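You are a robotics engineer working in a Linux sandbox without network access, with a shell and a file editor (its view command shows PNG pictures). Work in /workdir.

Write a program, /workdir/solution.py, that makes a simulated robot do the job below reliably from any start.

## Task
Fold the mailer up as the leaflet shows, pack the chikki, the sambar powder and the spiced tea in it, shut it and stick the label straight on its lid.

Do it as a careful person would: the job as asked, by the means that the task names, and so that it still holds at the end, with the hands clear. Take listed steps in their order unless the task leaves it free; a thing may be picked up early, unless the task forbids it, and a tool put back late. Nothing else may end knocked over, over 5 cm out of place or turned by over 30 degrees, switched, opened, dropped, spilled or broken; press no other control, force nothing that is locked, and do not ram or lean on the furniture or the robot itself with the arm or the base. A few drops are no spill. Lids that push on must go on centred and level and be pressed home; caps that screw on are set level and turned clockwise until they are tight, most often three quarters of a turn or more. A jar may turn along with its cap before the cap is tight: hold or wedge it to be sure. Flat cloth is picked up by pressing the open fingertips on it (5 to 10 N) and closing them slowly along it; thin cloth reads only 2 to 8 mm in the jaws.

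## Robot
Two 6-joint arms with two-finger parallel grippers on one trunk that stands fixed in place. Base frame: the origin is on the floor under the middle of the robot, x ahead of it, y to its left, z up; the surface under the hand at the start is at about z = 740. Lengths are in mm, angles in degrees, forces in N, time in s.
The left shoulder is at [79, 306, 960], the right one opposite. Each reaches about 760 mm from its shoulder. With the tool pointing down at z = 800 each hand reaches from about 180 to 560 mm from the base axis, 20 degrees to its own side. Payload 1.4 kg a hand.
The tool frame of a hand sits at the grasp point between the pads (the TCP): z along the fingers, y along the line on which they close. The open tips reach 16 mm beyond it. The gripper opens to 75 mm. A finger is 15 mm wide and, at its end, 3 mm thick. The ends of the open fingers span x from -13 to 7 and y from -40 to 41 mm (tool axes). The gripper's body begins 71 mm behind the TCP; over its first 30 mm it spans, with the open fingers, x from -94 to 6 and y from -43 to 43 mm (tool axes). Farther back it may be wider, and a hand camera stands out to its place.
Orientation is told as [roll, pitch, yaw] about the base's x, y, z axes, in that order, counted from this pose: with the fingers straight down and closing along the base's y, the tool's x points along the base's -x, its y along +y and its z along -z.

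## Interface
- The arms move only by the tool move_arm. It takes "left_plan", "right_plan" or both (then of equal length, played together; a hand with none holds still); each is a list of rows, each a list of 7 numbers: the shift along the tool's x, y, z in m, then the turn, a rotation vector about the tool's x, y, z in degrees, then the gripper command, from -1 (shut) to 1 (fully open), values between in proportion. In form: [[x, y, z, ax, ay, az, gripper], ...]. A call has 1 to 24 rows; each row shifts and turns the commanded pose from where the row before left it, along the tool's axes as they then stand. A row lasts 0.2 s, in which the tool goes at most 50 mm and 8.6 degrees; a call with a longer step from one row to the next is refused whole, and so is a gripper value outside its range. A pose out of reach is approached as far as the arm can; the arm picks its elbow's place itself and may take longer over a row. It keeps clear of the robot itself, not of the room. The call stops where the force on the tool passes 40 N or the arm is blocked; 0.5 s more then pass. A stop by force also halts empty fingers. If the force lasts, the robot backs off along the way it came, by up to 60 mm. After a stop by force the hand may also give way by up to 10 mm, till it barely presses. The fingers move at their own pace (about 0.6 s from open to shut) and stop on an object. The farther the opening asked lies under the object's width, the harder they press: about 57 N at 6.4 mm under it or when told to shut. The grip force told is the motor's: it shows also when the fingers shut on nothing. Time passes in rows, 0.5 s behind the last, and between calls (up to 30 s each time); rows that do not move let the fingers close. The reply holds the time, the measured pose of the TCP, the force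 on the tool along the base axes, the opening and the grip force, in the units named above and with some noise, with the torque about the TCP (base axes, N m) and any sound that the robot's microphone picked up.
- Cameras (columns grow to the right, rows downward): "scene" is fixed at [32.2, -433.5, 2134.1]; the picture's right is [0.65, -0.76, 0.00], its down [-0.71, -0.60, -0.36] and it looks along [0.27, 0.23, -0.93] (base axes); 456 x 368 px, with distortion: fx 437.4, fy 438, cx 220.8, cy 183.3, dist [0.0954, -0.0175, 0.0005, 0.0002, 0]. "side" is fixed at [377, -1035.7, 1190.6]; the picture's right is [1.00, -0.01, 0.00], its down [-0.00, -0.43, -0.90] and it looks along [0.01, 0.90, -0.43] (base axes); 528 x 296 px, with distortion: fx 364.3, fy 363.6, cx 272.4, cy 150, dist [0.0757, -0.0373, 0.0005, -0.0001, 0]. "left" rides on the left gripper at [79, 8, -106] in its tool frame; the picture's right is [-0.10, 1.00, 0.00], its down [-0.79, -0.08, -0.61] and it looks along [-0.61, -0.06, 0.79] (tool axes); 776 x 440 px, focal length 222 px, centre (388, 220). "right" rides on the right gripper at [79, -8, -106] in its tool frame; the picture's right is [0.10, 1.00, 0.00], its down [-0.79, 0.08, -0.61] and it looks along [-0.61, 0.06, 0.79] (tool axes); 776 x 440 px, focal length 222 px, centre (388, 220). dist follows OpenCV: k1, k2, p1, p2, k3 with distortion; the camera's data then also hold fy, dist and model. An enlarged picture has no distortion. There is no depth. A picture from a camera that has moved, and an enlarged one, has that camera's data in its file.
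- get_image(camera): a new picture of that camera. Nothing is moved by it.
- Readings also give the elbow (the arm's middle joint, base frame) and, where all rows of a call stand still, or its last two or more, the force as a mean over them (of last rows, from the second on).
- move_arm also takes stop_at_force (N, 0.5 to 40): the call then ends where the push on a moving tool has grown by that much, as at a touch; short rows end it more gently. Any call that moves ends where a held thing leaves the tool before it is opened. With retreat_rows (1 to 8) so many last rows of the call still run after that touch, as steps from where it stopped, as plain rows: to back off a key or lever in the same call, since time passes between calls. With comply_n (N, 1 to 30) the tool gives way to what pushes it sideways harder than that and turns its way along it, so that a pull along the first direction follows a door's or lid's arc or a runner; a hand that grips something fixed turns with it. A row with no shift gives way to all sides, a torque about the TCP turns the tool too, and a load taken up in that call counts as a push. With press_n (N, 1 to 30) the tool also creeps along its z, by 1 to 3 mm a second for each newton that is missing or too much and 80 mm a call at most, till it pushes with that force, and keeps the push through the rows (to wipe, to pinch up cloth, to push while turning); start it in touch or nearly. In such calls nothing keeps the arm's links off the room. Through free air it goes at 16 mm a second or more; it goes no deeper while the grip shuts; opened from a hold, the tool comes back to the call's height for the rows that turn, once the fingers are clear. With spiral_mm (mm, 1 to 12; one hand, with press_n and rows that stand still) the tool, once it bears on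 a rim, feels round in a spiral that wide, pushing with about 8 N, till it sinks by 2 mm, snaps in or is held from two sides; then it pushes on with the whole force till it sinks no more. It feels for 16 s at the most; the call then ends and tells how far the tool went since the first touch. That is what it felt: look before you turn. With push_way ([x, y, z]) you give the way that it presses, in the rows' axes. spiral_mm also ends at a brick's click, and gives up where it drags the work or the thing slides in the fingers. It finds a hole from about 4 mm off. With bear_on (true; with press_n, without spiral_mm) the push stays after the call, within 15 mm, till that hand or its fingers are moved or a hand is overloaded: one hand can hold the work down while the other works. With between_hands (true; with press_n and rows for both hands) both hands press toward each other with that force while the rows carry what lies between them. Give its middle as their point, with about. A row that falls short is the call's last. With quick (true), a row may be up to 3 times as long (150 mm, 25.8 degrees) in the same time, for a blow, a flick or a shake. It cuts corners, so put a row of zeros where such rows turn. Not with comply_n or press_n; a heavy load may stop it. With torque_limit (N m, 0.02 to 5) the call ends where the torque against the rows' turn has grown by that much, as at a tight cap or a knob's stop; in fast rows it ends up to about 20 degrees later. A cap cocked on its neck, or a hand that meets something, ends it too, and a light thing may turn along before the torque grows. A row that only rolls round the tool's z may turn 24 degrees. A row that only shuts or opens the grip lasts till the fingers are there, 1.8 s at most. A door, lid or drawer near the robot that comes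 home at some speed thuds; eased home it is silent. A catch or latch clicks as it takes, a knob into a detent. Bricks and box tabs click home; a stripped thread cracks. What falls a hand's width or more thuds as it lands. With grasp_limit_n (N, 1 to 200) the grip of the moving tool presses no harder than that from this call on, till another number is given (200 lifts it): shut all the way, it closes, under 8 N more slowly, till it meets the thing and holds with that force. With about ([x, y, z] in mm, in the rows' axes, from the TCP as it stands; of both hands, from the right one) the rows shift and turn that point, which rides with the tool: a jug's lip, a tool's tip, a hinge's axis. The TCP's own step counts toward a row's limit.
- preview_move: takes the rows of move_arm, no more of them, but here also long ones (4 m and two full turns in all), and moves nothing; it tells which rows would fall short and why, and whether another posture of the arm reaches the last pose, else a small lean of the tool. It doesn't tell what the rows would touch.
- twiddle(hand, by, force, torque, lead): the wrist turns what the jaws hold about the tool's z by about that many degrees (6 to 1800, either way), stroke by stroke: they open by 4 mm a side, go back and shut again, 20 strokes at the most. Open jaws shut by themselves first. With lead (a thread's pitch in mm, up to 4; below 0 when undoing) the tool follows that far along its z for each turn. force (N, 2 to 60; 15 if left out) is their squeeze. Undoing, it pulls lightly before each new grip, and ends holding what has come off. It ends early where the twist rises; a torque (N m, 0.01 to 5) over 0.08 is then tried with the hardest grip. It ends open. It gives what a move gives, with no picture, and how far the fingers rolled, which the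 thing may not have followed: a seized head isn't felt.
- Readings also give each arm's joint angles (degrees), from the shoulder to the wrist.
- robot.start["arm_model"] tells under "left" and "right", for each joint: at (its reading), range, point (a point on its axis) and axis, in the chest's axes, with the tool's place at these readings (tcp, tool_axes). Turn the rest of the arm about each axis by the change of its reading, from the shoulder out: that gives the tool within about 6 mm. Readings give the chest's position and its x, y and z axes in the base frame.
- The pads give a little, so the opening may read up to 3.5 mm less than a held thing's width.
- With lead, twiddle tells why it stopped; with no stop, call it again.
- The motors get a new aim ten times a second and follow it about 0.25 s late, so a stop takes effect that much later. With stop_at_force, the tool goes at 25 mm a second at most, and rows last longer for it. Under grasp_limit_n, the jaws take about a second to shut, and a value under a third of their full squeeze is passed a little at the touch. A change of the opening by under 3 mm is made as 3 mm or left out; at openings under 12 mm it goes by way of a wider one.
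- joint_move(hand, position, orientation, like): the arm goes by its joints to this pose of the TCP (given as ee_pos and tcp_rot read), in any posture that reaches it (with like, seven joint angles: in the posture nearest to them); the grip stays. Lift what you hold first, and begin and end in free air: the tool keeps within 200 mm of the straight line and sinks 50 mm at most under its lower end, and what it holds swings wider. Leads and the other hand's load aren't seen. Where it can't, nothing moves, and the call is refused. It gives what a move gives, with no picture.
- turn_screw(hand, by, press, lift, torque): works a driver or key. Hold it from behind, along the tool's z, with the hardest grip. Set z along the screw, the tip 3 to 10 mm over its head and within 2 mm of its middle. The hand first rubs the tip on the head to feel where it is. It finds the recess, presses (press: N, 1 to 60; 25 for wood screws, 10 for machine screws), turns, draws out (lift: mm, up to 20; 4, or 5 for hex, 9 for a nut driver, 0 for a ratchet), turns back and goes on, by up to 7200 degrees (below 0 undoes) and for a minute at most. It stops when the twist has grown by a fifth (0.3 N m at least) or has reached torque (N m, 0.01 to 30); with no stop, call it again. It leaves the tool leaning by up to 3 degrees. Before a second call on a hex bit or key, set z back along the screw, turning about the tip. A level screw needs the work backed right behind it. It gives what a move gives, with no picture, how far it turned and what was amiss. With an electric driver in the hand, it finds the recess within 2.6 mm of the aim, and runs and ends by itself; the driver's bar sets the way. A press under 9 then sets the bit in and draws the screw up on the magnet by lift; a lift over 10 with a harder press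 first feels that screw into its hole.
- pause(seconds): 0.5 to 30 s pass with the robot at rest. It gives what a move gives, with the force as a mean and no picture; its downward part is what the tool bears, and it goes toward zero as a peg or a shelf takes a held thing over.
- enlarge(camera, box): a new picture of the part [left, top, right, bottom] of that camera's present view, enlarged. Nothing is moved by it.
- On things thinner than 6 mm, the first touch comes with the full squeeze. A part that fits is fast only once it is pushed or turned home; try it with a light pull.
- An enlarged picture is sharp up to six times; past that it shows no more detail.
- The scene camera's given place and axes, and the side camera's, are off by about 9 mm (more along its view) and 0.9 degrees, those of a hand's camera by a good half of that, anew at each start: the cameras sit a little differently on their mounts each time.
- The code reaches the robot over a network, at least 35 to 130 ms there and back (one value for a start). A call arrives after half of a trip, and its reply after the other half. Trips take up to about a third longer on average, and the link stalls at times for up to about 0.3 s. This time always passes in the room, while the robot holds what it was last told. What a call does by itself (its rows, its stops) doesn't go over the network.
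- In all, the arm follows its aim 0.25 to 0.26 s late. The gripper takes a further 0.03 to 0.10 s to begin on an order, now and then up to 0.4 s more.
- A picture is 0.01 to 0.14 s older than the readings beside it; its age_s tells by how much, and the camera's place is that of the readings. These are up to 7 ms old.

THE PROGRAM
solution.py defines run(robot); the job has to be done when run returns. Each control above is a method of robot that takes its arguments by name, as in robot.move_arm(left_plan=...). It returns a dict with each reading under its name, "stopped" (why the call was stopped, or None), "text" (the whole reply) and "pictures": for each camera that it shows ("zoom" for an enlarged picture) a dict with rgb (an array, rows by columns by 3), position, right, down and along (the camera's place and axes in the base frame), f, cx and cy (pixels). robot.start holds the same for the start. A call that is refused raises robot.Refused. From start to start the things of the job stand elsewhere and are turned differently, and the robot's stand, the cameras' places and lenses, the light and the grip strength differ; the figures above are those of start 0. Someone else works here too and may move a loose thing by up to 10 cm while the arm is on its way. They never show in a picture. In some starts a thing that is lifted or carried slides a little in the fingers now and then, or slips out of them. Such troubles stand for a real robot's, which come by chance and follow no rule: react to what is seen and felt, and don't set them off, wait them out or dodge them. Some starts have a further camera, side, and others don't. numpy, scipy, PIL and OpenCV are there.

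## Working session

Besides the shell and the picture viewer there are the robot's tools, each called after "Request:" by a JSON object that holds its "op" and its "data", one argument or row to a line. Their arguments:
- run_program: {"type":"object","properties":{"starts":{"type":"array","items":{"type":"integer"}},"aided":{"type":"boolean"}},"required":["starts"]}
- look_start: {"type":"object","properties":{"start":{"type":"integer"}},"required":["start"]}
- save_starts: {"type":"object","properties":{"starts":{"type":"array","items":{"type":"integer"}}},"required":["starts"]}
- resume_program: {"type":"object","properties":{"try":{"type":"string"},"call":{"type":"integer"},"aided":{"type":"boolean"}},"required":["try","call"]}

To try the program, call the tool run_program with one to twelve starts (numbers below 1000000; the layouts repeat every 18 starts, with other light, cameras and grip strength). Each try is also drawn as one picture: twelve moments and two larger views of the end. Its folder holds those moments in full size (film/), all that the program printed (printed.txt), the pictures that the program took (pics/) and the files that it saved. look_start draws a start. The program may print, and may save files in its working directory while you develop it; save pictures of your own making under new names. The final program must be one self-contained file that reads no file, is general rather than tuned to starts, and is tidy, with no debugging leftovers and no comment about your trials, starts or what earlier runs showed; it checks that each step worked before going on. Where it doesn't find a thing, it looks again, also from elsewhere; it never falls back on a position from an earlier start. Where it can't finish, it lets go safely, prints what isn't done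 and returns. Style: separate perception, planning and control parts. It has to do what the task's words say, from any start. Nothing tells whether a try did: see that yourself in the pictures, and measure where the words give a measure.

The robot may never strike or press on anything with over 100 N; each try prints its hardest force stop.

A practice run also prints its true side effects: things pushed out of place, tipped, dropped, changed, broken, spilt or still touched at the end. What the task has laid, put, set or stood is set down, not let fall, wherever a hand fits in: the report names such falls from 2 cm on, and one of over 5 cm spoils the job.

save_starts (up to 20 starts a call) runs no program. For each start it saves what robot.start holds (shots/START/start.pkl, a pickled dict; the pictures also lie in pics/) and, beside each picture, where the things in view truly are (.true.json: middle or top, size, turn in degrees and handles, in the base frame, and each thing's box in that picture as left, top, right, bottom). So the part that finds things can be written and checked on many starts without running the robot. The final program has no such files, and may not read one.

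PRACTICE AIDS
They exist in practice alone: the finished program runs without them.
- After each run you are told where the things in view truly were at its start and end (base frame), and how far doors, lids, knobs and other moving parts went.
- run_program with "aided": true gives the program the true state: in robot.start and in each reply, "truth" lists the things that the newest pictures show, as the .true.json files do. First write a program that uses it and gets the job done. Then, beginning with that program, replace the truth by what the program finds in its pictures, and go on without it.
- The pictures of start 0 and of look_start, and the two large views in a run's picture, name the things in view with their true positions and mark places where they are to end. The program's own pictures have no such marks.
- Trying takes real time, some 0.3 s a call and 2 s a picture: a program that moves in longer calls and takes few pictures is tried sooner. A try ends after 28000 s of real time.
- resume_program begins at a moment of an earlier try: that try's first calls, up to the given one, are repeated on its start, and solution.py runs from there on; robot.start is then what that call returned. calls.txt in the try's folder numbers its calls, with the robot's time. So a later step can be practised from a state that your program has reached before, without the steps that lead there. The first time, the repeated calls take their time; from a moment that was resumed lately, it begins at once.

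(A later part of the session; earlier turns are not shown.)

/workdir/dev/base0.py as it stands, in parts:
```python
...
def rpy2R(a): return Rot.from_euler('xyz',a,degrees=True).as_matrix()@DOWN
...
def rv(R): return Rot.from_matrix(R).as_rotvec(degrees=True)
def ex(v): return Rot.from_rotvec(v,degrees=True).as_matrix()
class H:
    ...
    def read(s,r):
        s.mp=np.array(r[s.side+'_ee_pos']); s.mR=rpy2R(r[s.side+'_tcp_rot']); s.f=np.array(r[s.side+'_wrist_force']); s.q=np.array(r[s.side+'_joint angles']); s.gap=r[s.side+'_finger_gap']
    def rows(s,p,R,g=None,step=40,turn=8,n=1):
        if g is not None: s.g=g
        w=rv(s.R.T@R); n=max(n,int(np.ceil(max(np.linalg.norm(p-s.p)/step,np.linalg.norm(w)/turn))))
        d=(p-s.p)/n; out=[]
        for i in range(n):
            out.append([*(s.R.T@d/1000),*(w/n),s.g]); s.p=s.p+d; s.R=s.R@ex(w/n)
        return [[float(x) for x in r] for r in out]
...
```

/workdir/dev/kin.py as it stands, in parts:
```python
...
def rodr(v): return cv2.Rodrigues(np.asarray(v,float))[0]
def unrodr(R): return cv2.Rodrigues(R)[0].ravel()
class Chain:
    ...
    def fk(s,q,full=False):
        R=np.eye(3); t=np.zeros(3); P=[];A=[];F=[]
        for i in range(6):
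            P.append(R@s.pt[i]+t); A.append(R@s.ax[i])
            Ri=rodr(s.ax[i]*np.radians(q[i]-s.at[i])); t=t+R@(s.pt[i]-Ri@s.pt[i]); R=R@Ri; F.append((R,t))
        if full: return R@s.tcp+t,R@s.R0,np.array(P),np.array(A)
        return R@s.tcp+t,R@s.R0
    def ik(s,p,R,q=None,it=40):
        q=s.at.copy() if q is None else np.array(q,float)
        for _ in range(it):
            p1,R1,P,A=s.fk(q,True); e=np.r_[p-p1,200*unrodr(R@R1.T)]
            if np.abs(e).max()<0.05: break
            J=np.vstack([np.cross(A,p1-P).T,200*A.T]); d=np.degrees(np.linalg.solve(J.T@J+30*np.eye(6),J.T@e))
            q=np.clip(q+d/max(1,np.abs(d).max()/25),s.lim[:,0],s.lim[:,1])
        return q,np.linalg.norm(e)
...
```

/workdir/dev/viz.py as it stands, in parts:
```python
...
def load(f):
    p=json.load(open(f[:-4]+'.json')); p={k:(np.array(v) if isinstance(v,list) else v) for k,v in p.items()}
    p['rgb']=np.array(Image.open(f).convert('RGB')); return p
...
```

View /workdir/viz/m.png

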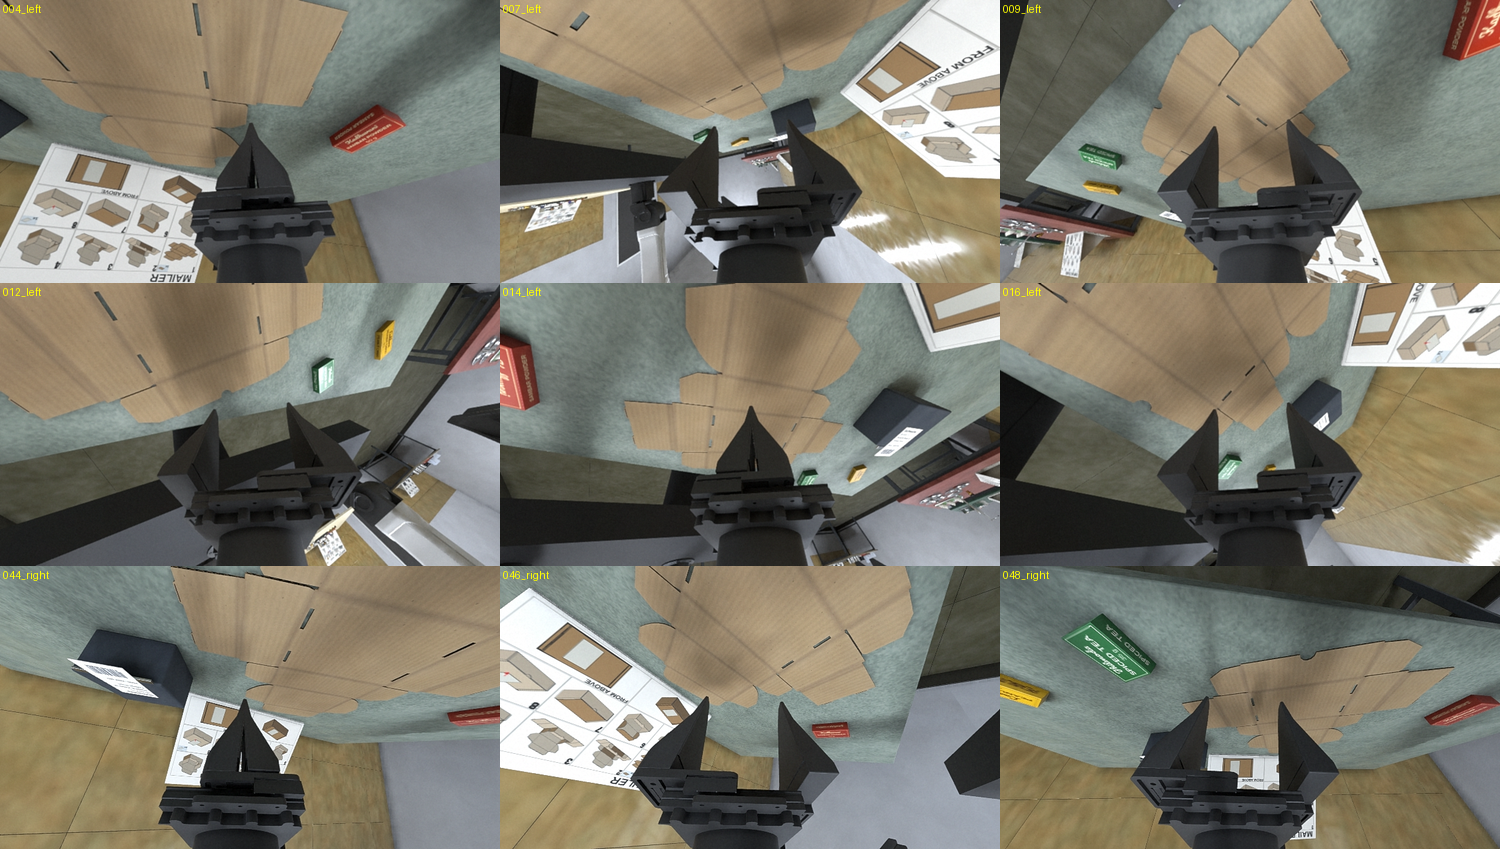

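```bash
cd /workdir; cat > dev/cal1.py <<'EOF'
import sys,pickle,glob; sys.path.insert(0,'/workdir/dev')
from kin import *; from base0 import *
from PIL import Image
half=[(0,293.8),(60,293.8),(68.5,292.2),(75.8,287.4),(80.6,280.2),(82.3,271.8),(82.3,236.6),(87.5,236.6),(87.5,230.6),(140.8,211.5),(140.8,173.5),(135,163),(125,149.5),(114,137),(103.5,129.7),(88,124),None,(96,120),(125,117.7),(150,103.5),(150,66),None,(148,60.3),(161.5,60.3),None,(163,56.4),(229.5,52.5),(229.5,44),None,(229.5,18),(229.5,-18),None,(229.5,-44),(229.5,-52.5),(163,-56.4),None,(161.5,-60.3),(148,-60.3),None,(150,-66),(150,-103.5),(125,-117.7),(96,-120),None,(95,-121.3),(11,-121.3),(9.5,-115.8),(5.5,-111.8),(0,-110.3)]
pts=[];tan=[];nrm=[]
for a,b in zip(half,half[1:]):
    if a is None or b is None: continue
    a=np.array(a,float);b=np.array(b,float);L=np.linalg.norm(b-a);n=max(1,int(L/4));t=(b-a)/L
    for i in range(n):
        p=a+(b-a)*(i+.5)/n; o=np.array([-t[1],t[0]])
        for s in (1,-1): pts.append([s*p[0],p[1],3]); tan.append([s*t[0],t[1],0]); nrm.append([s*o[0],o[1],0])
pts,tan,nrm=map(np.array,(pts,tan,nrm))
def feat(rgb):
    f=cv2.GaussianBlur(rgb.astype(np.float32),(0,0),0.7); s=f.sum(-1)+12
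    return (f[...,0]-0.5*f[...,1]-0.5*f[...,2])/s,s
def prj(pic,c,R,P):
    d=(P-c)@R; return d[:,:2]/np.maximum(d[:,2:],1)*pic['f']+[pic['cx'],pic['cy']],d[:,2]
def samp(im,u): return cv2.remap(im,u[...,0].astype(np.float32),u[...,1].astype(np.float32),cv2.INTER_LINEAR,borderMode=cv2.BORDER_REPLICATE)
def fit(pic,c,R,off=0.0):
    ch,lum=feat(pic['rgb']); H,W=ch.shape
    for rng in (30,24,16,10,6,4,3,3):
        P=pts.copy(); P[:,2]=np.where(((c-P)*nrm).sum(1)>0,0,3)
        u,z=prj(pic,c,R,P); t=prj(pic,c,R,P+tan*.1)[0]-u; n=np.c_[-t[:,1],t[:,0]]; n/=np.linalg.norm(n,axis=1)[:,None]+1e-9
        n*=np.sign(((prj(pic,c,R,P+nrm*.1)[0]-u)*n).sum(1))[:,None]
        ok=(z>20)&(u[:,0]>4)&(u[:,1]>4)&(u[:,0]<W-5)&(u[:,1]<H-5)
        s=np.arange(-rng-3,rng+3.1,0.5); U=u[:,None]+n[:,None]*s[None,:,None]-off
        C=samp(ch,U); Lm=samp(lum,U); g=C[:,:-6]-C[:,6:]; g[(Lm[:,6:]<150)|(Lm[:,:-6]<100)|(C[:,:-6]<0.07)|(C[:,6:]>0.06)]=0
        i=np.clip((g*(1-0.3*np.abs(s[3:-3])/rng)).argmax(1),3,g.shape[1]-4); k=np.arange(len(i)); ok&=g[k,i]>0.05
        gg=np.maximum(C[:,:-1]-C[:,1:],0); idx=i[:,None]+np.arange(0,6); w=gg[k[:,None],idx]**2+1e-9; d=(w*(s[idx]+.25)).sum(1)/w.sum(1)
        tgt=(u*n).sum(1)+d
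        for it in range(4):
            def res(x): return (prj(pic,c+x[:3],rodr(x[3:]/200)@R,P[ok])[0]*n[ok]).sum(1)-tgt[ok]
            r=res(np.zeros(6)); J=np.stack([(res(np.eye(6)[j]*.05)-r)/.05 for j in range(6)],1)
            w=1/(1+(r/max(rng/5,.5))**2); Hs=J.T@(J*w[:,None]); x=-np.linalg.solve(Hs+np.eye(6)*0.002*rng**2,J.T@(w*r)); c=c+x[:3];R=rodr(x[3:]/200)@R
    return c,R,r,u[ok],Hs
if __name__=='__main__':
    log,st=pickle.load(open(glob.glob('runs/%s*/log.pkl'%sys.argv[1])[0],'rb'))
    T={t['name']:t for t in st['truth']}; M=ex([0,0,T['mailer']['yaw']]); m=np.array([*T['mailer']['centre'][:2],740.])
    out=[];ims=[]
    for side,p,Rc,r,pic in log:
        c0=(pic['position']-m)@M; R0=M.T@Rot.from_matrix(np.c_[pic['right'],pic['down'],pic['along']]).as_matrix()
        c,R,res,u,Hs=fit(pic,c0,R0,0.5)
        Rt=rpy2R(r[side+'_tcp_rot']); pt=np.array(r[side+'_ee_pos'])
        dR=M@R@R0.T@M.T; tip=M@c+m+dR@(pt-pic['position'])-pt
        print(side[0],len(u),'%.2f'%np.median(np.abs(res)),(np.abs(res)<1).mean().round(2),'cam',M@(c-c0),'rot',rv(dR),'tcp',tip,np.array(r[side+'_joint angles']))
        out.append((side,r,pic['position'],M@R0,M@c+m,M@R,len(u),(np.abs(res)<1).mean(),p,Rc))
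        im=pic['rgb'].copy()
        for q in u: cv2.circle(im,(int(q[0]),int(q[1])),1,(255,0,0),-1)
        ims.append(cv2.resize(im,None,fx=.5,fy=.5,interpolation=cv2.INTER_AREA))
    pickle.dump((out,st),open('viz/cal_%s.pkl'%sys.argv[1],'wb'))
    Image.fromarray(np.vstack([np.hstack(ims[i:i+4]) for i in range(0,16,4)])).save('viz/m.png')
EOF
python3 dev/cal1.py 006
```

```text
l 214 0.17 1.0 cam [-11.6   5.3  10.3] rot [-1.4 -0.3 -4.1] tcp [-8.4 -3.6  9.7] [ 25.5  22.4   0.  113.7  32.6 100.5  57. ]
l 193 0.19 1.0 cam [4.1 8.2 3. ] rot [-3.  -3.7 -3.5] tcp [-1.6  6.9  9.4] [ 30.1  36.1   0.   86.9  31.7  60.8 -53.8]
l 206 0.19 0.99 cam [-4.5  8.6  4. ] rot [-2.6 -1.2 -4.1] tcp [-6.1 -1.3  8. ] [ 34.   25.8   0.  105.1  42.6  89.1  11.9]
l 134 0.15 1.0 cam [-1.5 -2.8  8.2] rot [-2.5 -0.8 -4.7] tcp [-4.6 -1.5  9.6] [  55.    12.4    0.   118.    26.5   82.1 -109.3]
l 250 0.22 1.0 cam [3.3 0.2 5.8] rot [-3.6 -0.6 -4.2] tcp [-0.2 -2.2  9.1] [  30.6   40.     0.    77.9   54.2   87.3 -107.9]
l 168 0.18 0.98 cam [-0.9  2.8  0.9] rot [-0.9 -0.5 -4.8] tcp [-8.4 -0.5  2.6] [ 57.6  35.1   0.   88.5  31.  107.3 -46.4]
l 186 0.17 0.99 cam [1.5 4.4 2.3] rot [-1.6 -1.3 -4.7] tcp [-5.8  0.9  5.7] [ 48.4  31.3   0.   87.5  36.3  92.6 -43.5]
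l 294 0.19 1.0 cam [-2.1  4.   1.8] rot [-2.5 -0.5 -4.3] tcp [-7.5 -2.9  5.8] [ 44.9  13.1   0.  113.1  45.7  95.3 -24.4]
l 253 0.18 0.99 cam [-9.9  7.6  1.9] rot [ 1.6 -0.6 -3.9] tcp [-13.2  -0.1   1.8] [ 63.3  17.8   0.  109.7  17.4 117.6  39. ]
l 219 0.18 1.0 cam [-12.7   9.1   3.1] rot [ 1.3 -1.4 -4.3] tcp [-14.3   0.6   5.5] [ 56.5  20.5   0.  113.    6.8 105.2  58.3]
l 270 0.20 1.0 cam [-8.5  5.5  8.3] rot [-1.7 -0.2 -4. ] tcp [-8.4 -3.8  8.7] [ 40.5  19.3   0.  101.1  53.8  95.6  46.5]
l 203 0.18 1.0 cam [-10.8  12.9   3.8] rot [-0.2 -3.9 -3.8] tcp [-10.8   5.1  11.7] [ 13.7  22.4   0.  109.2  15.8  68.9  25.1]
l 179 0.20 1.0 cam [ 2.5  7.3 -0.9] rot [-3.4 -1.5 -3.6] tcp [-2.   2.2  5.5] [ 42.6  61.6   0.   39.7  70.2  79.5 -34.5]
l 282 0.20 0.99 cam [-9.6  8.5  5. ] rot [ 0.2 -1.1 -4.3] tcp [-12.2   0.    7. ] [ 48.5   3.2   0.  136.4  10.2 102.8  33.7]
l 207 0.16 1.0 cam [-10.5  11.    5.5] rot [-0.6 -2.5 -4.4] tcp [-9.6  1.8 10.6] [23.9 31.4  0.  87.7 35.3 80.1 37.1]
l 188 0.21 0.95 cam [4.8 3.3 2.2] rot [-3.6 -0.7 -3.9] tcp [0.5 1.4 6.5] [ 39.   63.1   0.   40.3  66.4  81.4 -89.9]
r 172 0.17 0.96 cam [-13.    1.8  -3.5] rot [ 0.1 -0.6 -1.5] tcp [-11.4  -1.1  -2.1] [ 23.4  15.2   0.  122.1   9.8  95.6   0.4]
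r 172 0.12 0.99 cam [-14.2  -4.8  -2.3] rot [-0.1 -0.9 -1.5] tcp [-10.8  -6.9  -1.4] [45.4 33.4  0.  83.6 41.1 96.4 -9.6]
r 164 0.14 0.93 cam [-13.6   6.7  -1.2] rot [-0.5 -1.3 -1.3] tcp [-11.4   3.6   1. ] [ 33.    5.    0.  133.2  27.1  94.6  30.3]
r 158 0.12 1.0 cam [-12.   12.4   1.9] rot [-0.9 -0.5 -1.3] tcp [-10.9   8.8   2.4] [26.1 43.2  0.  70.6 40.6 74.2 48.5]
r 153 0.14 1.0 cam [ -7.1 -12.    3. ] rot [-0.7 -1.  -1.5] tcp [ -3.1 -13.2   1.9] [ 37.6  37.6   0.   92.8  39.3  91.2 -63.1]
r 111 0.10 1.0 cam [  0.5 -14.    0.7] rot [-0.8 -0.7 -1.9] tcp [  4.5 -13.7  -1.1] [ 44.4  24.2   0.  112.7  19.3  79.8 -89.2]
r 153 0.16 1.0 cam [-14.4   5.7   1.5] rot [-1.  -0.9 -1. ] tcp [-12.2   2.5   2.1] [23.7 60.1  0.  45.5 69.3 86.7  7.7]
r 150 0.18 0.96 cam [-9.4  8.5  2.4] rot [-1.  -0.8 -1.5] tcp [-7.6  4.5  3.4] [ 26.6  15.3   0.  125.6  25.6  76.   44.7]
r 159 0.18 0.99 cam [-0.7 13.6  1.5] rot [-0.6 -1.4 -1.6] tcp [-0.  10.7  3.9] [ 34.5  25.2   0.  103.8  31.8  94.9  98.5]
r 121 0.10 0.99 cam [-13.   -6.7  -4.3] rot [-0.  -0.8 -1.7] tcp [-9.2 -8.7 -3.4] [ 58.5  20.1   0.  106.3  23.2  99.6  -6.6]
r 61 0.06 0.98 cam [-8.  -8.6 -5.8] rot [ 0.3 -0.3 -1.3] tcp [-5.3 -9.8 -4.8] [ 44.4  15.2   0.  147.8 -31.6  95.2 -35.9]
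r 157 0.25 1.0 cam [ -5.4 -10.    5.5] rot [-0.9 -1.1 -1.1] tcp [ -1.8 -11.    3.8] [ 35.2  44.    0.   77.   58.2  89.3 -72.4]
r 144 0.12 0.99 cam [-13.3   6.5  -2.1] rot [-0.   0.  -1.4] tcp [-12.2   3.5  -2.2] [ 17.1  23.3   0.  103.2  14.5  80.1  12.8]
r 116 0.20 0.99 cam [-14.6  -0.9  -1.8] rot [-0.4 -1.1 -1.5] tcp [-11.1  -3.5  -1. ] [ 46.1  32.    0.  102.7  26.6  91.7   1.6]
r 174 0.10 0.95 cam [-12.9   6.1  -3.7] rot [ 0.3 -0.8 -1.3] tcp [-11.6   3.3  -1.7] [ 35.6 -15.    0.  151.1   4.7  97.2  28.8]
r 158 0.09 1.0 cam [-13.6  -5.3  -4.3] rot [ 0.1 -0.8 -1.7] tcp [-10.4  -7.9  -3. ] [ 42.8  32.8   0.   94.6  17.  107.8 -23.8]
```

```bash
cd /workdir; cat > dev/cal2.py <<'EOF'
import sys,pickle; sys.path.insert(0,'/workdir/dev')
from kin import *; from base0 import *
np.set_printoptions(precision=2)
out,st=pickle.load(open('viz/cal_%s.pkl'%sys.argv[1],'rb'))
def grav(P,A,p,R):
    z=R[:,2]; W=p-166.3*z-44*R[:,0]
    ms=[(1.47,(P[1]+P[2])/2,1),(0.98,(P[2]+P[3])/2,2),(0.47,(P[3]+P[4])/2,3),(0.4,W,4),(0.6,W+z*70,5)]
    return np.array([sum(m*9.81*np.cross(c-P[j],[0,0,-1])@A[j]/1000 for m,c,l in ms if l>=j) for j in range(6)])
for side in ('left','right'):
    C=Chain(st,side); rows=[];prev=None
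    for s,r,c0,R0,c,R,n,ok,pc,Rc in out:
        if s!=side: continue
        q=np.array(r[side+'_joint angles'])[C.k]; p,Rt,P,A=C.fk(q,True); g=grav(P,A,p,Rt)
        J=np.vstack([np.cross(A,c0-P).T,150*A.T])*np.pi/180
        cam=np.zeros((6,6)); cam[:3,:3]=Rt; cam[3:,3:]=Rt*150*np.pi/180
        bl=np.zeros((6,3)); bl[0,0]=bl[1,1]=1; bl[:,2]=np.r_[np.cross([0,0,1],c0-[391,-20,0]),0,0,150]*np.pi/180
        sg=np.sign(q-prev)*(np.abs(q-prev)>1) if prev is not None else 0*q; prev=q
        rows.append(dict(off=J,cam=cam,bl=bl,sag=(J*g)[:,1:5],back=J*sg,gsign=(J*np.tanh(g*5))[:,3:],e=np.r_[c-c0,150*unrodr(R@R0.T)],g=g))
    pri=dict(off=3,cam=np.array([5,5,5,.5,.5,.5]),bl=.3,sag=.5,back=.5,gsign=.5)
    for use in (['off','cam','bl'],['off','cam','bl','sag'],['off','cam','bl','sag','back'],['off','cam','bl','sag','back','gsign']):
        A=np.vstack([np.hstack([r[k] for k in use]) for r in rows]); e=np.hstack([r['e'] for r in rows]); sd=np.hstack([np.ones(rows[0][k].shape[1])*pri[k] for k in use])
        x=np.linalg.solve(A.T@A+np.diag(.5**2/sd**2),A.T@e); res=(e-A@x).reshape(-1,6); print(side,use,'rms',res.std(0),'max',np.abs(res).max()); i=0
        for k in use: n=rows[0][k].shape[1]; print('     ',k,x[i:i+n]); i+=n
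    print(np.array([r['g'] for r in rows]).mean(0),np.array([r['g'] for r in rows]).std(0))
EOF
python3 dev/cal2.py 006
```

```text
left ['off', 'cam', 'bl'] rms [1.15 1.25 1.36 0.63 0.35 0.61] max 3.2773223501442317
      off [-0.36 -0.35  1.52 -2.67 -2.68 -4.72]
      cam [  2.9   -3.25 -10.97  -0.63  -0.59   0.29]
      bl [-2.03  1.85  0.66]
left ['off', 'cam', 'bl', 'sag'] rms [1.1  1.33 1.21 0.67 0.33 0.59] max 3.1281337344605005
      off [-0.35 -1.08  0.08 -2.56 -2.68 -4.75]
      cam [ 2.92 -3.09 -9.92 -0.68 -0.56  0.29]
      bl [-1.79  1.61  0.7 ]
      sag [ 0.05  0.32 -0.06  0.58]
left ['off', 'cam', 'bl', 'sag', 'back'] rms [1.09 1.3  1.12 0.72 0.41 0.45] max 3.0383147518288407
      off [-0.33 -1.17 -0.07 -2.64 -2.67 -4.75]
      cam [  2.91  -2.94 -10.27  -0.69  -0.57   0.28]
      bl [-1.82  1.63  0.73]
      sag [ 0.07  0.35 -0.05  0.54]
      back [-0.02 -0.08  0.01  0.05  0.03 -0.13]
left ['off', 'cam', 'bl', 'sag', 'back', 'gsign'] rms [1.1  1.29 1.13 0.73 0.4  0.43] max 3.0577172020159296
      off [-0.33 -1.2  -0.04 -2.48 -2.66 -4.75]
      cam [  2.89  -2.94 -10.1   -0.69  -0.6    0.28]
      bl [-1.8   1.62  0.73]
      sag [0.07 0.34 0.03 0.1 ]
      back [-0.01 -0.07  0.01  0.05  0.05 -0.13]
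      gsign [-0.18  0.24  0.  ]
[ 0.    8.76  5.    0.52 -0.   -0.  ] [0.   1.96 0.26 0.22 0.09 0.  ]
right ['off', 'cam', 'bl'] rms [0.79 0.82 0.61 0.4  0.31 0.52] max 1.7732821261730667
      off [ 0.53 -0.19  0.31 -0.44  1.64  1.58]
      cam [11.04  4.1  -2.9  -0.17 -0.06 -0.02]
      bl [-0.48 -0.41 -0.  ]
right ['off', 'cam', 'bl', 'sag'] rms [0.7  0.79 0.53 0.36 0.24 0.52] max 1.4685672937686918
      off [ 0.51 -0.84 -0.03 -0.53  1.64  1.58]
      cam [10.95  4.25 -1.88 -0.17 -0.07 -0.03]
      bl [-0.31 -0.26  0.02]
      sag [0.05 0.09 0.38 0.02]
right ['off', 'cam', 'bl', 'sag', 'back'] rms [0.61 0.68 0.52 0.39 0.22 0.32] max 1.4235717929583713
      off [ 0.53 -0.81 -0.05 -0.46  1.63  1.57]
      cam [10.96  4.11 -1.95 -0.15 -0.08 -0.03]
      bl [-0.38 -0.32 -0.01]
      sag [0.05 0.09 0.29 0.04]
      back [-0.1  -0.02 -0.04 -0.1  -0.01 -0.07]
right ['off', 'cam', 'bl', 'sag', 'back', 'gsign'] rms [0.61 0.68 0.52 0.39 0.22 0.32] max 1.4291476242990067
      off [ 0.53 -0.81 -0.04 -0.46  1.63  1.57]
      cam [10.96  4.11 -1.94 -0.15 -0.08 -0.03]
      bl [-0.38 -0.32 -0.01]
      sag [0.05 0.09 0.29 0.01]
      back [-0.1  -0.03 -0.04 -0.1  -0.01 -0.07]
      gsign [0.01 0.04 0.  ]
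[ 0.    8.27  4.83  0.59 -0.    0.  ] [0.   2.32 0.47 0.25 0.06 0.  ]
```

```bash
cd /workdir; cat > dev/cal3.py <<'EOF'
import sys,pickle,glob; sys.path.insert(0,'/workdir/dev')
from kin import *; from base0 import *
from scipy.optimize import least_squares
from PIL import Image
np.set_printoptions(precision=2)
out,st=pickle.load(open('viz/cal_%s.pkl'%sys.argv[1],'rb'))
log,_=pickle.load(open(glob.glob('runs/%s*/log.pkl'%sys.argv[1])[0],'rb'))
def grav(P,A,p,R):
    z=R[:,2]; W=p-166.3*z-44*R[:,0]
    ms=[(1.47,(P[1]+P[2])/2,1),(0.98,(P[2]+P[3])/2,2),(0.47,(P[3]+P[4])/2,3),(0.4,W,4),(0.6,W+z*70,5)]
    return np.array([sum(m*9.81*np.cross(c-P[j],[0,0,-1])@A[j]/1000 for m,c,l in ms if l>=j) for j in range(6)])
D={};prev={}
for s,r,c0,R0,c,R,n,ok,pc,Rc in out:
    C=Chain(st,s); q=np.array(r[s+'_joint angles'])[C.k]; p,Rt=np.array(r[s+'_ee_pos']),rpy2R(r[s+'_tcp_rot'])
    q,_=C.ik(p,Rt,q); _,_,P,A=C.fk(q,True); sg=np.sign(q-prev[s])*(np.abs(q-prev[s])>1) if s in prev else 0*q; prev[s]=q
    D.setdefault(s,[]).append((C,q,grav(P,A,p,Rt),sg,(c0-p)@Rt,Rt.T@R0,c,R))
print([ (d[0][4], d[0][5].T) for d in D.values()])
def res(x,sag,back,raw=False):
    o=[]; B=ex([0,0,x[2]]); m=np.array([391,-20,0.])
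    for k,s in enumerate(('left','right')):
        y=x[3+24*k:27+24*k]
        for C,q,g,sg,ct,Rc,c,R in D[s]:
            p,Rt=C.fk(q+y[:6]+sag*y[12:18]*g+back*y[18:24]*sg)
            o.append(np.r_[p+Rt@(ct+y[6:9])-(B@(c-m)+m+[x[0],x[1],0]),150*unrodr(Rt@ex(y[9:12])@Rc@(B@R).T)])
    if raw: return np.array(o)
    return np.r_[np.ravel(o)/.5,x/np.r_[.4,.4,.3,np.tile(np.r_[[3]*6,[6]*3,[.6]*3,[.3]*6,[.3]*6],2)]]
for sag,back in((0,0),(1,0),(1,1)):
    x=least_squares(res,np.zeros(51),args=(sag,back)).x; r=res(x,sag,back,True); print(sag,back,r[:16].std(0),r[16:].std(0),x[:3]); print(x[3:].reshape(2,4,6)[:,:2+sag+back].reshape(2,-1))
ims=[]
for k,s in enumerate(('left','right')):
    y=x[3+24*k:27+24*k]; ct=D[s][0][4]+y[6:9]; Rc=ex(y[9:12])@D[s][0][5]
    for j in (4,7):
        pic=log[16*k+j][4]; im=cv2.resize(pic['rgb'][150:330,240:540],None,fx=2.5,fy=2.5,interpolation=cv2.INTER_CUBIC); im=(255*(im/255.)**.6).astype(np.uint8); gap=log[16*k+j][3][s+'_finger_gap']
        for sy in(-1,1):
            for xx in (7,-8):
                d=(np.array([xx,sy*gap/2,16])-ct)@Rc; u=d[:2]/d[2]*pic['f']+[pic['cx'],pic['cy']]; cv2.circle(im,tuple(((u-[240,150])*2.5).astype(int).tolist()),2,(255,0,0),-1)
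        ims.append(im)
Image.fromarray(np.vstack([np.hstack(ims[:2]),np.hstack(ims[2:])])).save('viz/m.png')
EOF
python3 dev/cal3.py 006
```

```text
[(array([  78.82,    7.74, -105.9 ]), array([[-0.09,  1.  , -0.  ],
       [-0.79, -0.08, -0.61],
       [-0.61, -0.06,  0.79]])), (array([  79.89,   -7.53, -105.41]), array([[ 0.1 ,  1.  , -0.  ],
       [-0.79,  0.08, -0.61],
       [-0.61,  0.06,  0.79]]))]
0 0 [0.96 1.05 1.31 0.66 0.33 0.57] [0.78 0.82 0.62 0.4  0.32 0.51] [ 3.27 -1.96 -0.53]
[[ -0.39  -0.13   1.09  -2.4   -2.72  -4.57   3.07  -3.21 -10.7   -0.65  -0.54   0.33]
 [  0.05  -0.07   0.11  -0.34   1.62   1.59  11.19   3.95  -2.97  -0.14  -0.06   0.02]]
1 0 [0.9  1.15 1.22 0.65 0.3  0.56] [0.71 0.78 0.56 0.36 0.25 0.52] [ 3.04 -1.95 -0.56]
[[-0.37 -0.65 -0.01 -2.35 -2.72 -4.58  3.13 -3.12 -9.85 -0.68 -0.51  0.32  0.    0.03  0.24  0.06  0.24 -0.  ]
 [ 0.07 -0.61 -0.21 -0.43  1.64  1.62 11.13  4.08 -2.1  -0.14 -0.07  0.02 -0.    0.04  0.09  0.36 -0.03  0.  ]]
1 1 [0.89 1.09 1.12 0.69 0.36 0.43] [0.57 0.67 0.56 0.38 0.25 0.31] [ 3.29 -1.87 -0.55]
[[ -0.38  -0.75  -0.26  -2.38  -2.7   -4.56   3.14  -2.94 -10.08  -0.7   -0.51   0.33  -0.     0.05   0.28   0.05   0.16   0.    -0.03  -0.08   0.02   0.03
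   -0.01  -0.11]
 [  0.08  -0.55  -0.28  -0.36   1.63   1.61  11.12   3.93  -2.22  -0.12  -0.08   0.02   0.     0.04   0.08   0.27   0.    -0.    -0.11  -0.02  -0.02  -0.08
   -0.    -0.04]]
```

View /workdir/viz/m.png

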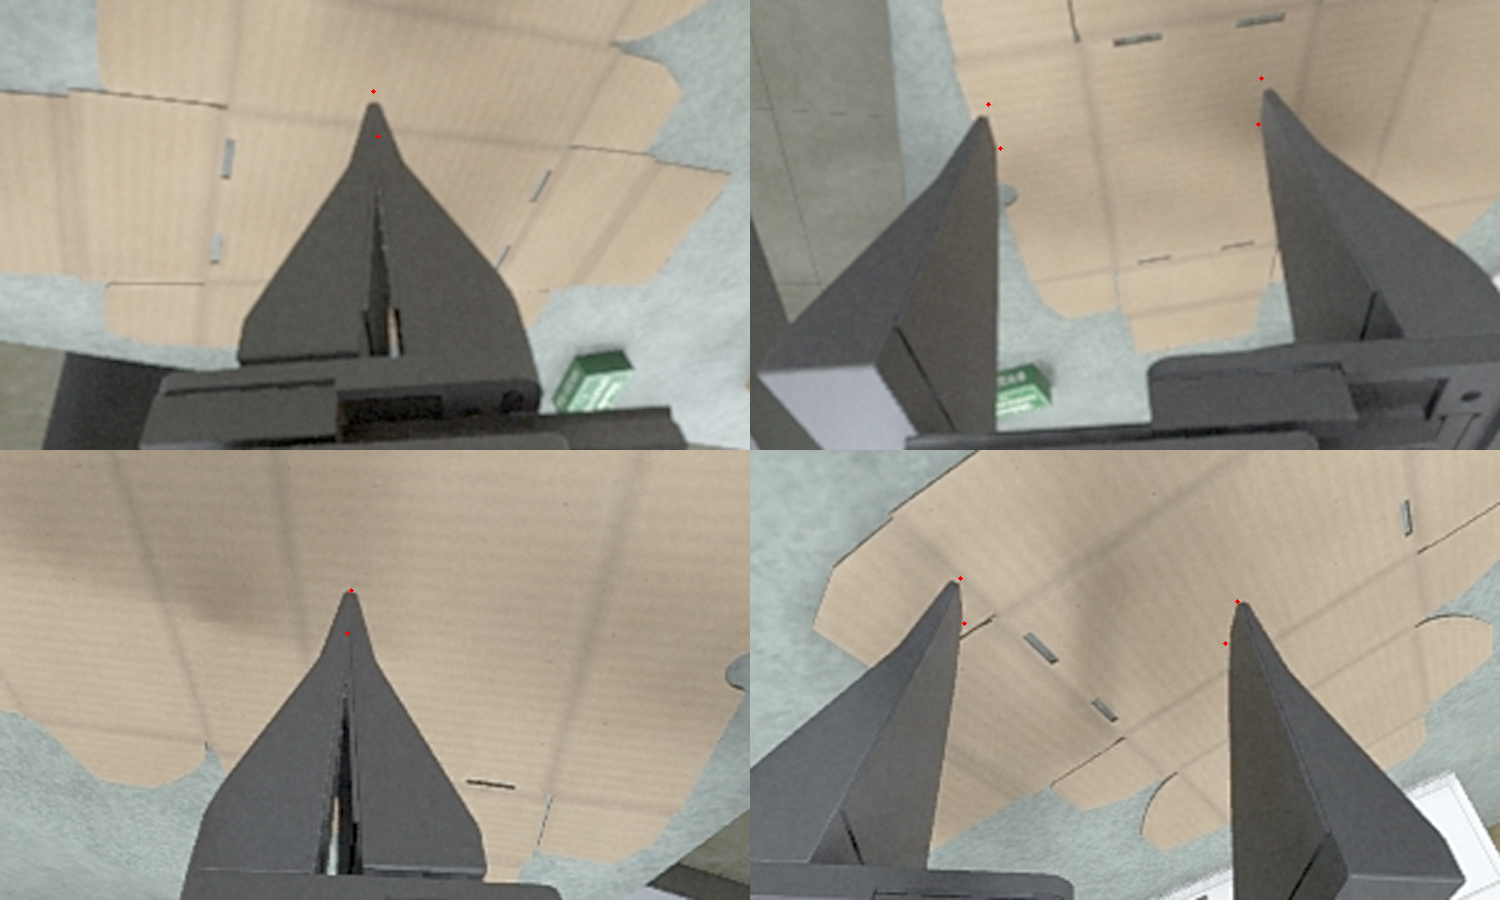

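```bash
cd /workdir; cat > dev/cal4.py <<'EOF'
exec(open('/workdir/dev/cal3.py').read().split('print([ (d[0]')[0])
def res(x,use,raw=False):
    o=[]; B=ex([0,0,x[2]]); m=np.array([391,-20,0.])
    for k,s in enumerate(('left','right')):
        y=x[3+42*k:45+42*k].copy()
        for j,nm in enumerate(['sag','back','base','link','gain']):
            if nm not in use: y[12+6*j:18+6*j]=0
        for C,q,g,sg,ct,Rc,c,R in D[s]:
            p,Rt,P,A=C.fk(q+y[:6]+y[12:18]*g+y[18:24]*sg+y[36:42]*(q-q0)/57,True)
            p=p+y[30]*(P[2]-P[1])/264+y[31]*(P[3]-P[2])/252+y[32]*(P[4]-P[3])/80+y[33]*A[1]
            E=ex(y[27:30]/5); p=E@(p-P[0])+P[0]+y[24:27]; Rt=E@Rt
            o.append(np.r_[p+Rt@(ct+y[6:9])-(B@(c-m)+m+[x[0],x[1],0]),150*unrodr(Rt@ex(y[9:12])@Rc@(B@R).T)])
    if raw: return np.array(o)
    return np.r_[np.ravel(o)/.5,x/np.r_[.4,.4,.3,np.tile(np.r_[[3]*6,[6]*3,[.6]*3,[.3]*6,[.3]*6,[2]*12,[1]*6],2)]]
q0=np.array([30,30,100,40,90,0])
for use in (['base'],['link'],['gain'],['sag','back','base'],['sag','back','link'],['sag','back','gain'],['sag','back','base','link','gain']):
    x=least_squares(res,np.zeros(87),args=(use,),max_nfev=4).x; r=res(x,use,True); print(use,r[:16].std(0),r[16:].std(0),x[:3]); 
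    if len(use)>2: print(x[3:].reshape(2,7,6)[:,[0,1]+[2+['sag','back','base','link','gain'].index(u) for u in use[2:]]].reshape(2,-1))
print(x[3:].reshape(2,7,6)[:,2:4].reshape(2,-1))
EOF
python3 dev/cal4.py 006
```

```text
['base'] [2.76 3.01 2.62 1.1  0.97 0.73] [3.65 4.61 1.69 0.67 0.74 0.68] [ 1.31 -0.63  0.28]
['link'] [2.82 3.13 2.45 1.13 0.96 0.73] [3.64 4.57 1.64 0.68 0.72 0.67] [ 1.3  -0.67  0.26]
['gain'] [2.43 2.61 2.05 1.18 1.06 1.03] [3.25 4.17 1.71 0.53 0.83 1.42] [ 1.41 -0.52  0.33]
['sag', 'back', 'base'] [2.45 3.04 2.28 0.88 0.87 0.89] [3.26 4.24 1.69 0.62 0.81 1.08] [ 1.15 -0.63  0.2 ]
[[-0.29 -1.45 -0.03 -0.71 -2.21 -2.15  1.5   0.22 -0.95 -0.5  -0.78  1.84 -0.85  0.6   0.14 -0.27 -0.36  0.06]
 [ 0.29 -0.52  0.1  -0.44  1.03  1.99  2.89  1.04 -0.16  0.09 -0.37 -0.63 -0.37  0.07 -0.08 -0.2  -0.35  0.06]]
['sag', 'back', 'link'] [2.49 3.16 2.21 0.92 0.84 0.91] [3.26 4.2  1.64 0.62 0.8  1.07] [ 1.17 -0.66  0.18]
[[-0.27 -1.41 -0.02 -0.77 -2.2  -2.15  1.51  0.22 -0.95 -0.5  -0.78  1.84 -0.03 -0.78 -0.59  0.12  0.   -0.  ]
 [ 0.29 -0.48  0.1  -0.44  1.08  1.98  2.91  1.04 -0.15  0.1  -0.36 -0.63 -0.36 -0.31 -0.37  0.37  0.    0.  ]]
['sag', 'back', 'gain'] [2.26 2.32 2.   1.09 0.93 1.07] [3.   3.95 1.63 0.59 0.81 1.41] [ 0.96 -0.49  0.23]
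[[-0.5  -0.91  0.03 -0.83 -2.15 -2.14  1.51  0.23 -0.68 -0.55 -0.76  1.8   1.23  1.06 -0.45 -0.46 -0.37  0.12]
 [ 0.43 -0.24  0.23 -0.52  1.08  2.01  2.8   1.07 -0.12  0.11 -0.41 -0.65 -0.78  0.32 -0.39 -0.13 -0.01  0.58]]
['sag', 'back', 'base', 'link', 'gain'] [2.24 2.23 1.88 1.07 0.88 1.06] [3.   3.92 1.58 0.57 0.79 1.4 ] [ 0.86 -0.45  0.2 ]
[[-0.46 -0.81  0.01 -0.83 -2.14 -2.16  1.5   0.25 -0.65 -0.52 -0.74  1.79 -0.58  0.36  0.02 -0.18 -0.24  0.09 -0.09 -0.51 -0.43  0.15  0.   -0.    1.19  0.93
  -0.33 -0.46 -0.37  0.14]
 [ 0.34 -0.22  0.2  -0.48  1.02  1.97  2.78  1.05 -0.12  0.1  -0.38 -0.63 -0.33  0.11 -0.14 -0.27 -0.31  0.07 -0.34 -0.18 -0.31  0.39  0.   -0.   -0.79  0.3
  -0.36 -0.12 -0.01  0.58]]
[[-0.   -0.11  0.32 -0.22  0.13  0.   -0.2   0.12  0.07 -0.16 -0.08  0.13]
 [-0.   -0.11  0.33 -0.12  0.01  0.   -0.13  0.1   0.12 -0.06 -0.21  0.02]]
```

```bash
cd /workdir; python3 - <<'EOF'
s=open('dev/cal4.py').read()
s=s.replace("x=least_squares(res,np.zeros(87),args=(use,),max_nfev=4).x;","x=gn(use);").replace("q0=np.array","""def gn(use):
    x=np.zeros(87)
    for it in range(3):
        r=res(x,use); J=np.stack([(res(x+np.eye(87)[j]*.01,use)-r)/.01 for j in range(87)],1); x-=np.linalg.lstsq(J,r,rcond=None)[0]
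    return x
q0=np.array""")
open('dev/cal4.py','w').write(s)
EOF
python3 dev/cal4.py 006
```

```text
['base'] [0.68 0.6  0.54 0.44 0.35 0.41] [0.7  0.89 0.45 0.33 0.35 0.47] [ 0.33 -0.13 -0.22]
['link'] [0.91 1.03 1.29 0.7  0.34 0.56] [0.72 0.84 0.53 0.41 0.32 0.51] [ 2.17 -1.19 -0.46]
['gain'] [0.79 1.03 1.27 0.69 0.35 0.48] [0.78 0.82 0.54 0.4  0.31 0.45] [ 2.32 -0.86 -0.4 ]
['sag', 'back', 'base'] [0.66 0.46 0.42 0.36 0.35 0.26] [0.5  0.65 0.41 0.27 0.27 0.24] [ 0.34 -0.12 -0.22]
[[-0.65  0.52 -0.31 -1.98 -3.37 -4.32  3.42 -2.49 -8.28 -0.69 -0.48  0.23 -6.61  3.21  0.36  1.01 -4.92  0.06]
 [ 0.28 -0.16 -0.38 -0.34  1.26  1.67 11.    3.65 -2.3  -0.13 -0.08  0.02 -1.97 -0.11 -0.13 -0.92 -2.32  0.03]]
['sag', 'back', 'link'] [0.87 1.06 1.16 0.7  0.39 0.44] [0.55 0.69 0.54 0.39 0.26 0.3 ] [ 2.5  -1.02 -0.46]
[[ -0.45  -0.45   0.15  -2.21  -2.7   -4.55   3.05  -2.5  -11.22  -0.67  -0.5    0.31  -2.2   -2.12   0.42  -0.7   -0.    -0.  ]
 [  0.14  -0.61  -0.16  -0.37   1.62   1.58  11.19   3.9   -2.58  -0.12  -0.09   0.02   0.16  -0.29   0.9    0.7    0.     0.  ]]
['sag', 'back', 'gain'] [0.73 0.79 1.13 0.68 0.51 0.44] [0.55 0.64 0.56 0.38 0.28 0.3 ] [ 2.37 -0.86 -0.43]
[[-0.56 -1.77  0.4  -2.19 -2.7  -4.52  3.77 -2.84 -8.08 -0.75 -0.38  0.29  1.06 -0.47 -0.52 -0.21  0.57 -0.14]
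 [ 0.23 -0.82 -0.34 -0.32  1.66  1.68 11.38  3.92 -2.   -0.12 -0.06  0.01  0.33 -0.01  0.15  0.1   0.15 -0.13]]
['sag', 'back', 'base', 'link', 'gain'] [0.66 0.39 0.4  0.36 0.34 0.27] [0.45 0.62 0.35 0.26 0.26 0.2 ] [ 0.36 -0.05 -0.23]
[[-0.62 -0.01 -0.18 -1.83 -3.3  -4.29  3.57 -2.58 -7.51 -0.7  -0.48  0.23 -5.83  2.34  0.07  0.5  -5.13  0.06 -0.46 -0.1  -0.77  0.83  0.    0.    0.32 -0.13
   0.1  -0.06 -0.18 -0.06]
 [ 0.29 -0.46 -0.67 -0.19  1.29  1.68 11.22  3.69 -2.48 -0.13 -0.08  0.01 -3.18 -1.12 -0.15 -0.76 -2.37  0.03  0.55  0.98  1.18  0.18  0.    0.   -0.08 -0.01
   0.11 -0.01 -0.05 -0.1 ]]
[[ 0.    0.1   0.04  0.2   0.03 -0.   -0.08 -0.04  0.02 -0.02 -0.09 -0.02]
 [-0.    0.07  0.12  0.26  0.01  0.   -0.13 -0.05 -0.04 -0.09 -0.02  0.03]]
```

```bash
cd /workdir; cat > dev/lag.py <<'EOF'
exec(open('/workdir/dev/cal3.py').read().split('D={}')[0])
for side in ('left','right'):
    C=Chain(st,side); E=[];S=[];G=[];prev=None;Tq=[]
    for s,pc,Rc,r,pic in log:
        if s!=side: continue
        q=np.array(r[s+'_joint angles'])[C.k]; qm,_=C.ik(np.array(r[s+'_ee_pos']),rpy2R(r[s+'_tcp_rot']),q); qc,_=C.ik(pc,Rc,q)
        if prev is not None:
            qb,_=C.ik(pc+(prev[0]-pc)*.1,Rc@ex(rv(Rc.T@prev[1])*.1),q); p,R,P,A=C.fk(q,True)
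            E.append(qm-qc); S.append(np.clip((qc-qb)/.3,-1,1)); G.append(grav(P,A,p,R))
            Tq.append(np.cross(A,p-P)@r[s+'_wrist_force']/1000+A@r[s+'_ft_torque'])
        prev=pc,Rc
    E,S,G,Tq=map(np.array,(E,S,G,Tq))
    for j in range(6):
        A=np.c_[S[:,j],np.ones(len(S))]; x=np.linalg.lstsq(A,E[:,j],rcond=None)[0]
        B=np.c_[np.radians(E[:,j]),np.ones(len(S))]; k=np.linalg.lstsq(B,Tq[:,j],rcond=None)[0]
        print(side,j,x,'res %.2f'%(E[:,j]-A@x).std(),'kp',k,'res %.2f'%(Tq[:,j]-B@k).std())
EOF
python3 dev/lag.py 006
```

```text
left 0 [-0.11 -0.05] res 0.23 kp [26.47  0.02] res 0.28
left 1 [-0.42 -0.12] res 0.25 kp [-2.97  0.18] res 0.49
left 2 [-0.37  0.25] res 0.39 kp [68.54 -0.  ] res 0.99
left 3 [-0.28 -0.11] res 0.33 kp [-36.42   0.21] res 0.86
left 4 [-0.28 -0.08] res 0.18 kp [-13.    -0.03] res 0.07
left 5 [-0.17 -0.34] res 0.31 kp [-1.96 -0.  ] res 0.12
right 0 [-0.16  0.07] res 0.17 kp [28.86 -0.05] res 0.23
right 1 [-0.34  0.07] res 0.27 kp [-57.47   0.22] res 0.51
right 2 [-0.22  0.03] res 0.38 kp [114.13   0.07] res 1.26
right 3 [-0.07 -0.07] res 0.23 kp [-71.53   0.04] res 1.09
right 4 [-0.18  0.06] res 0.22 kp [0.89 0.02] res 0.08
right 5 [-0.16  0.04] res 0.17 kp [-2.35 -0.01] res 0.13
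```

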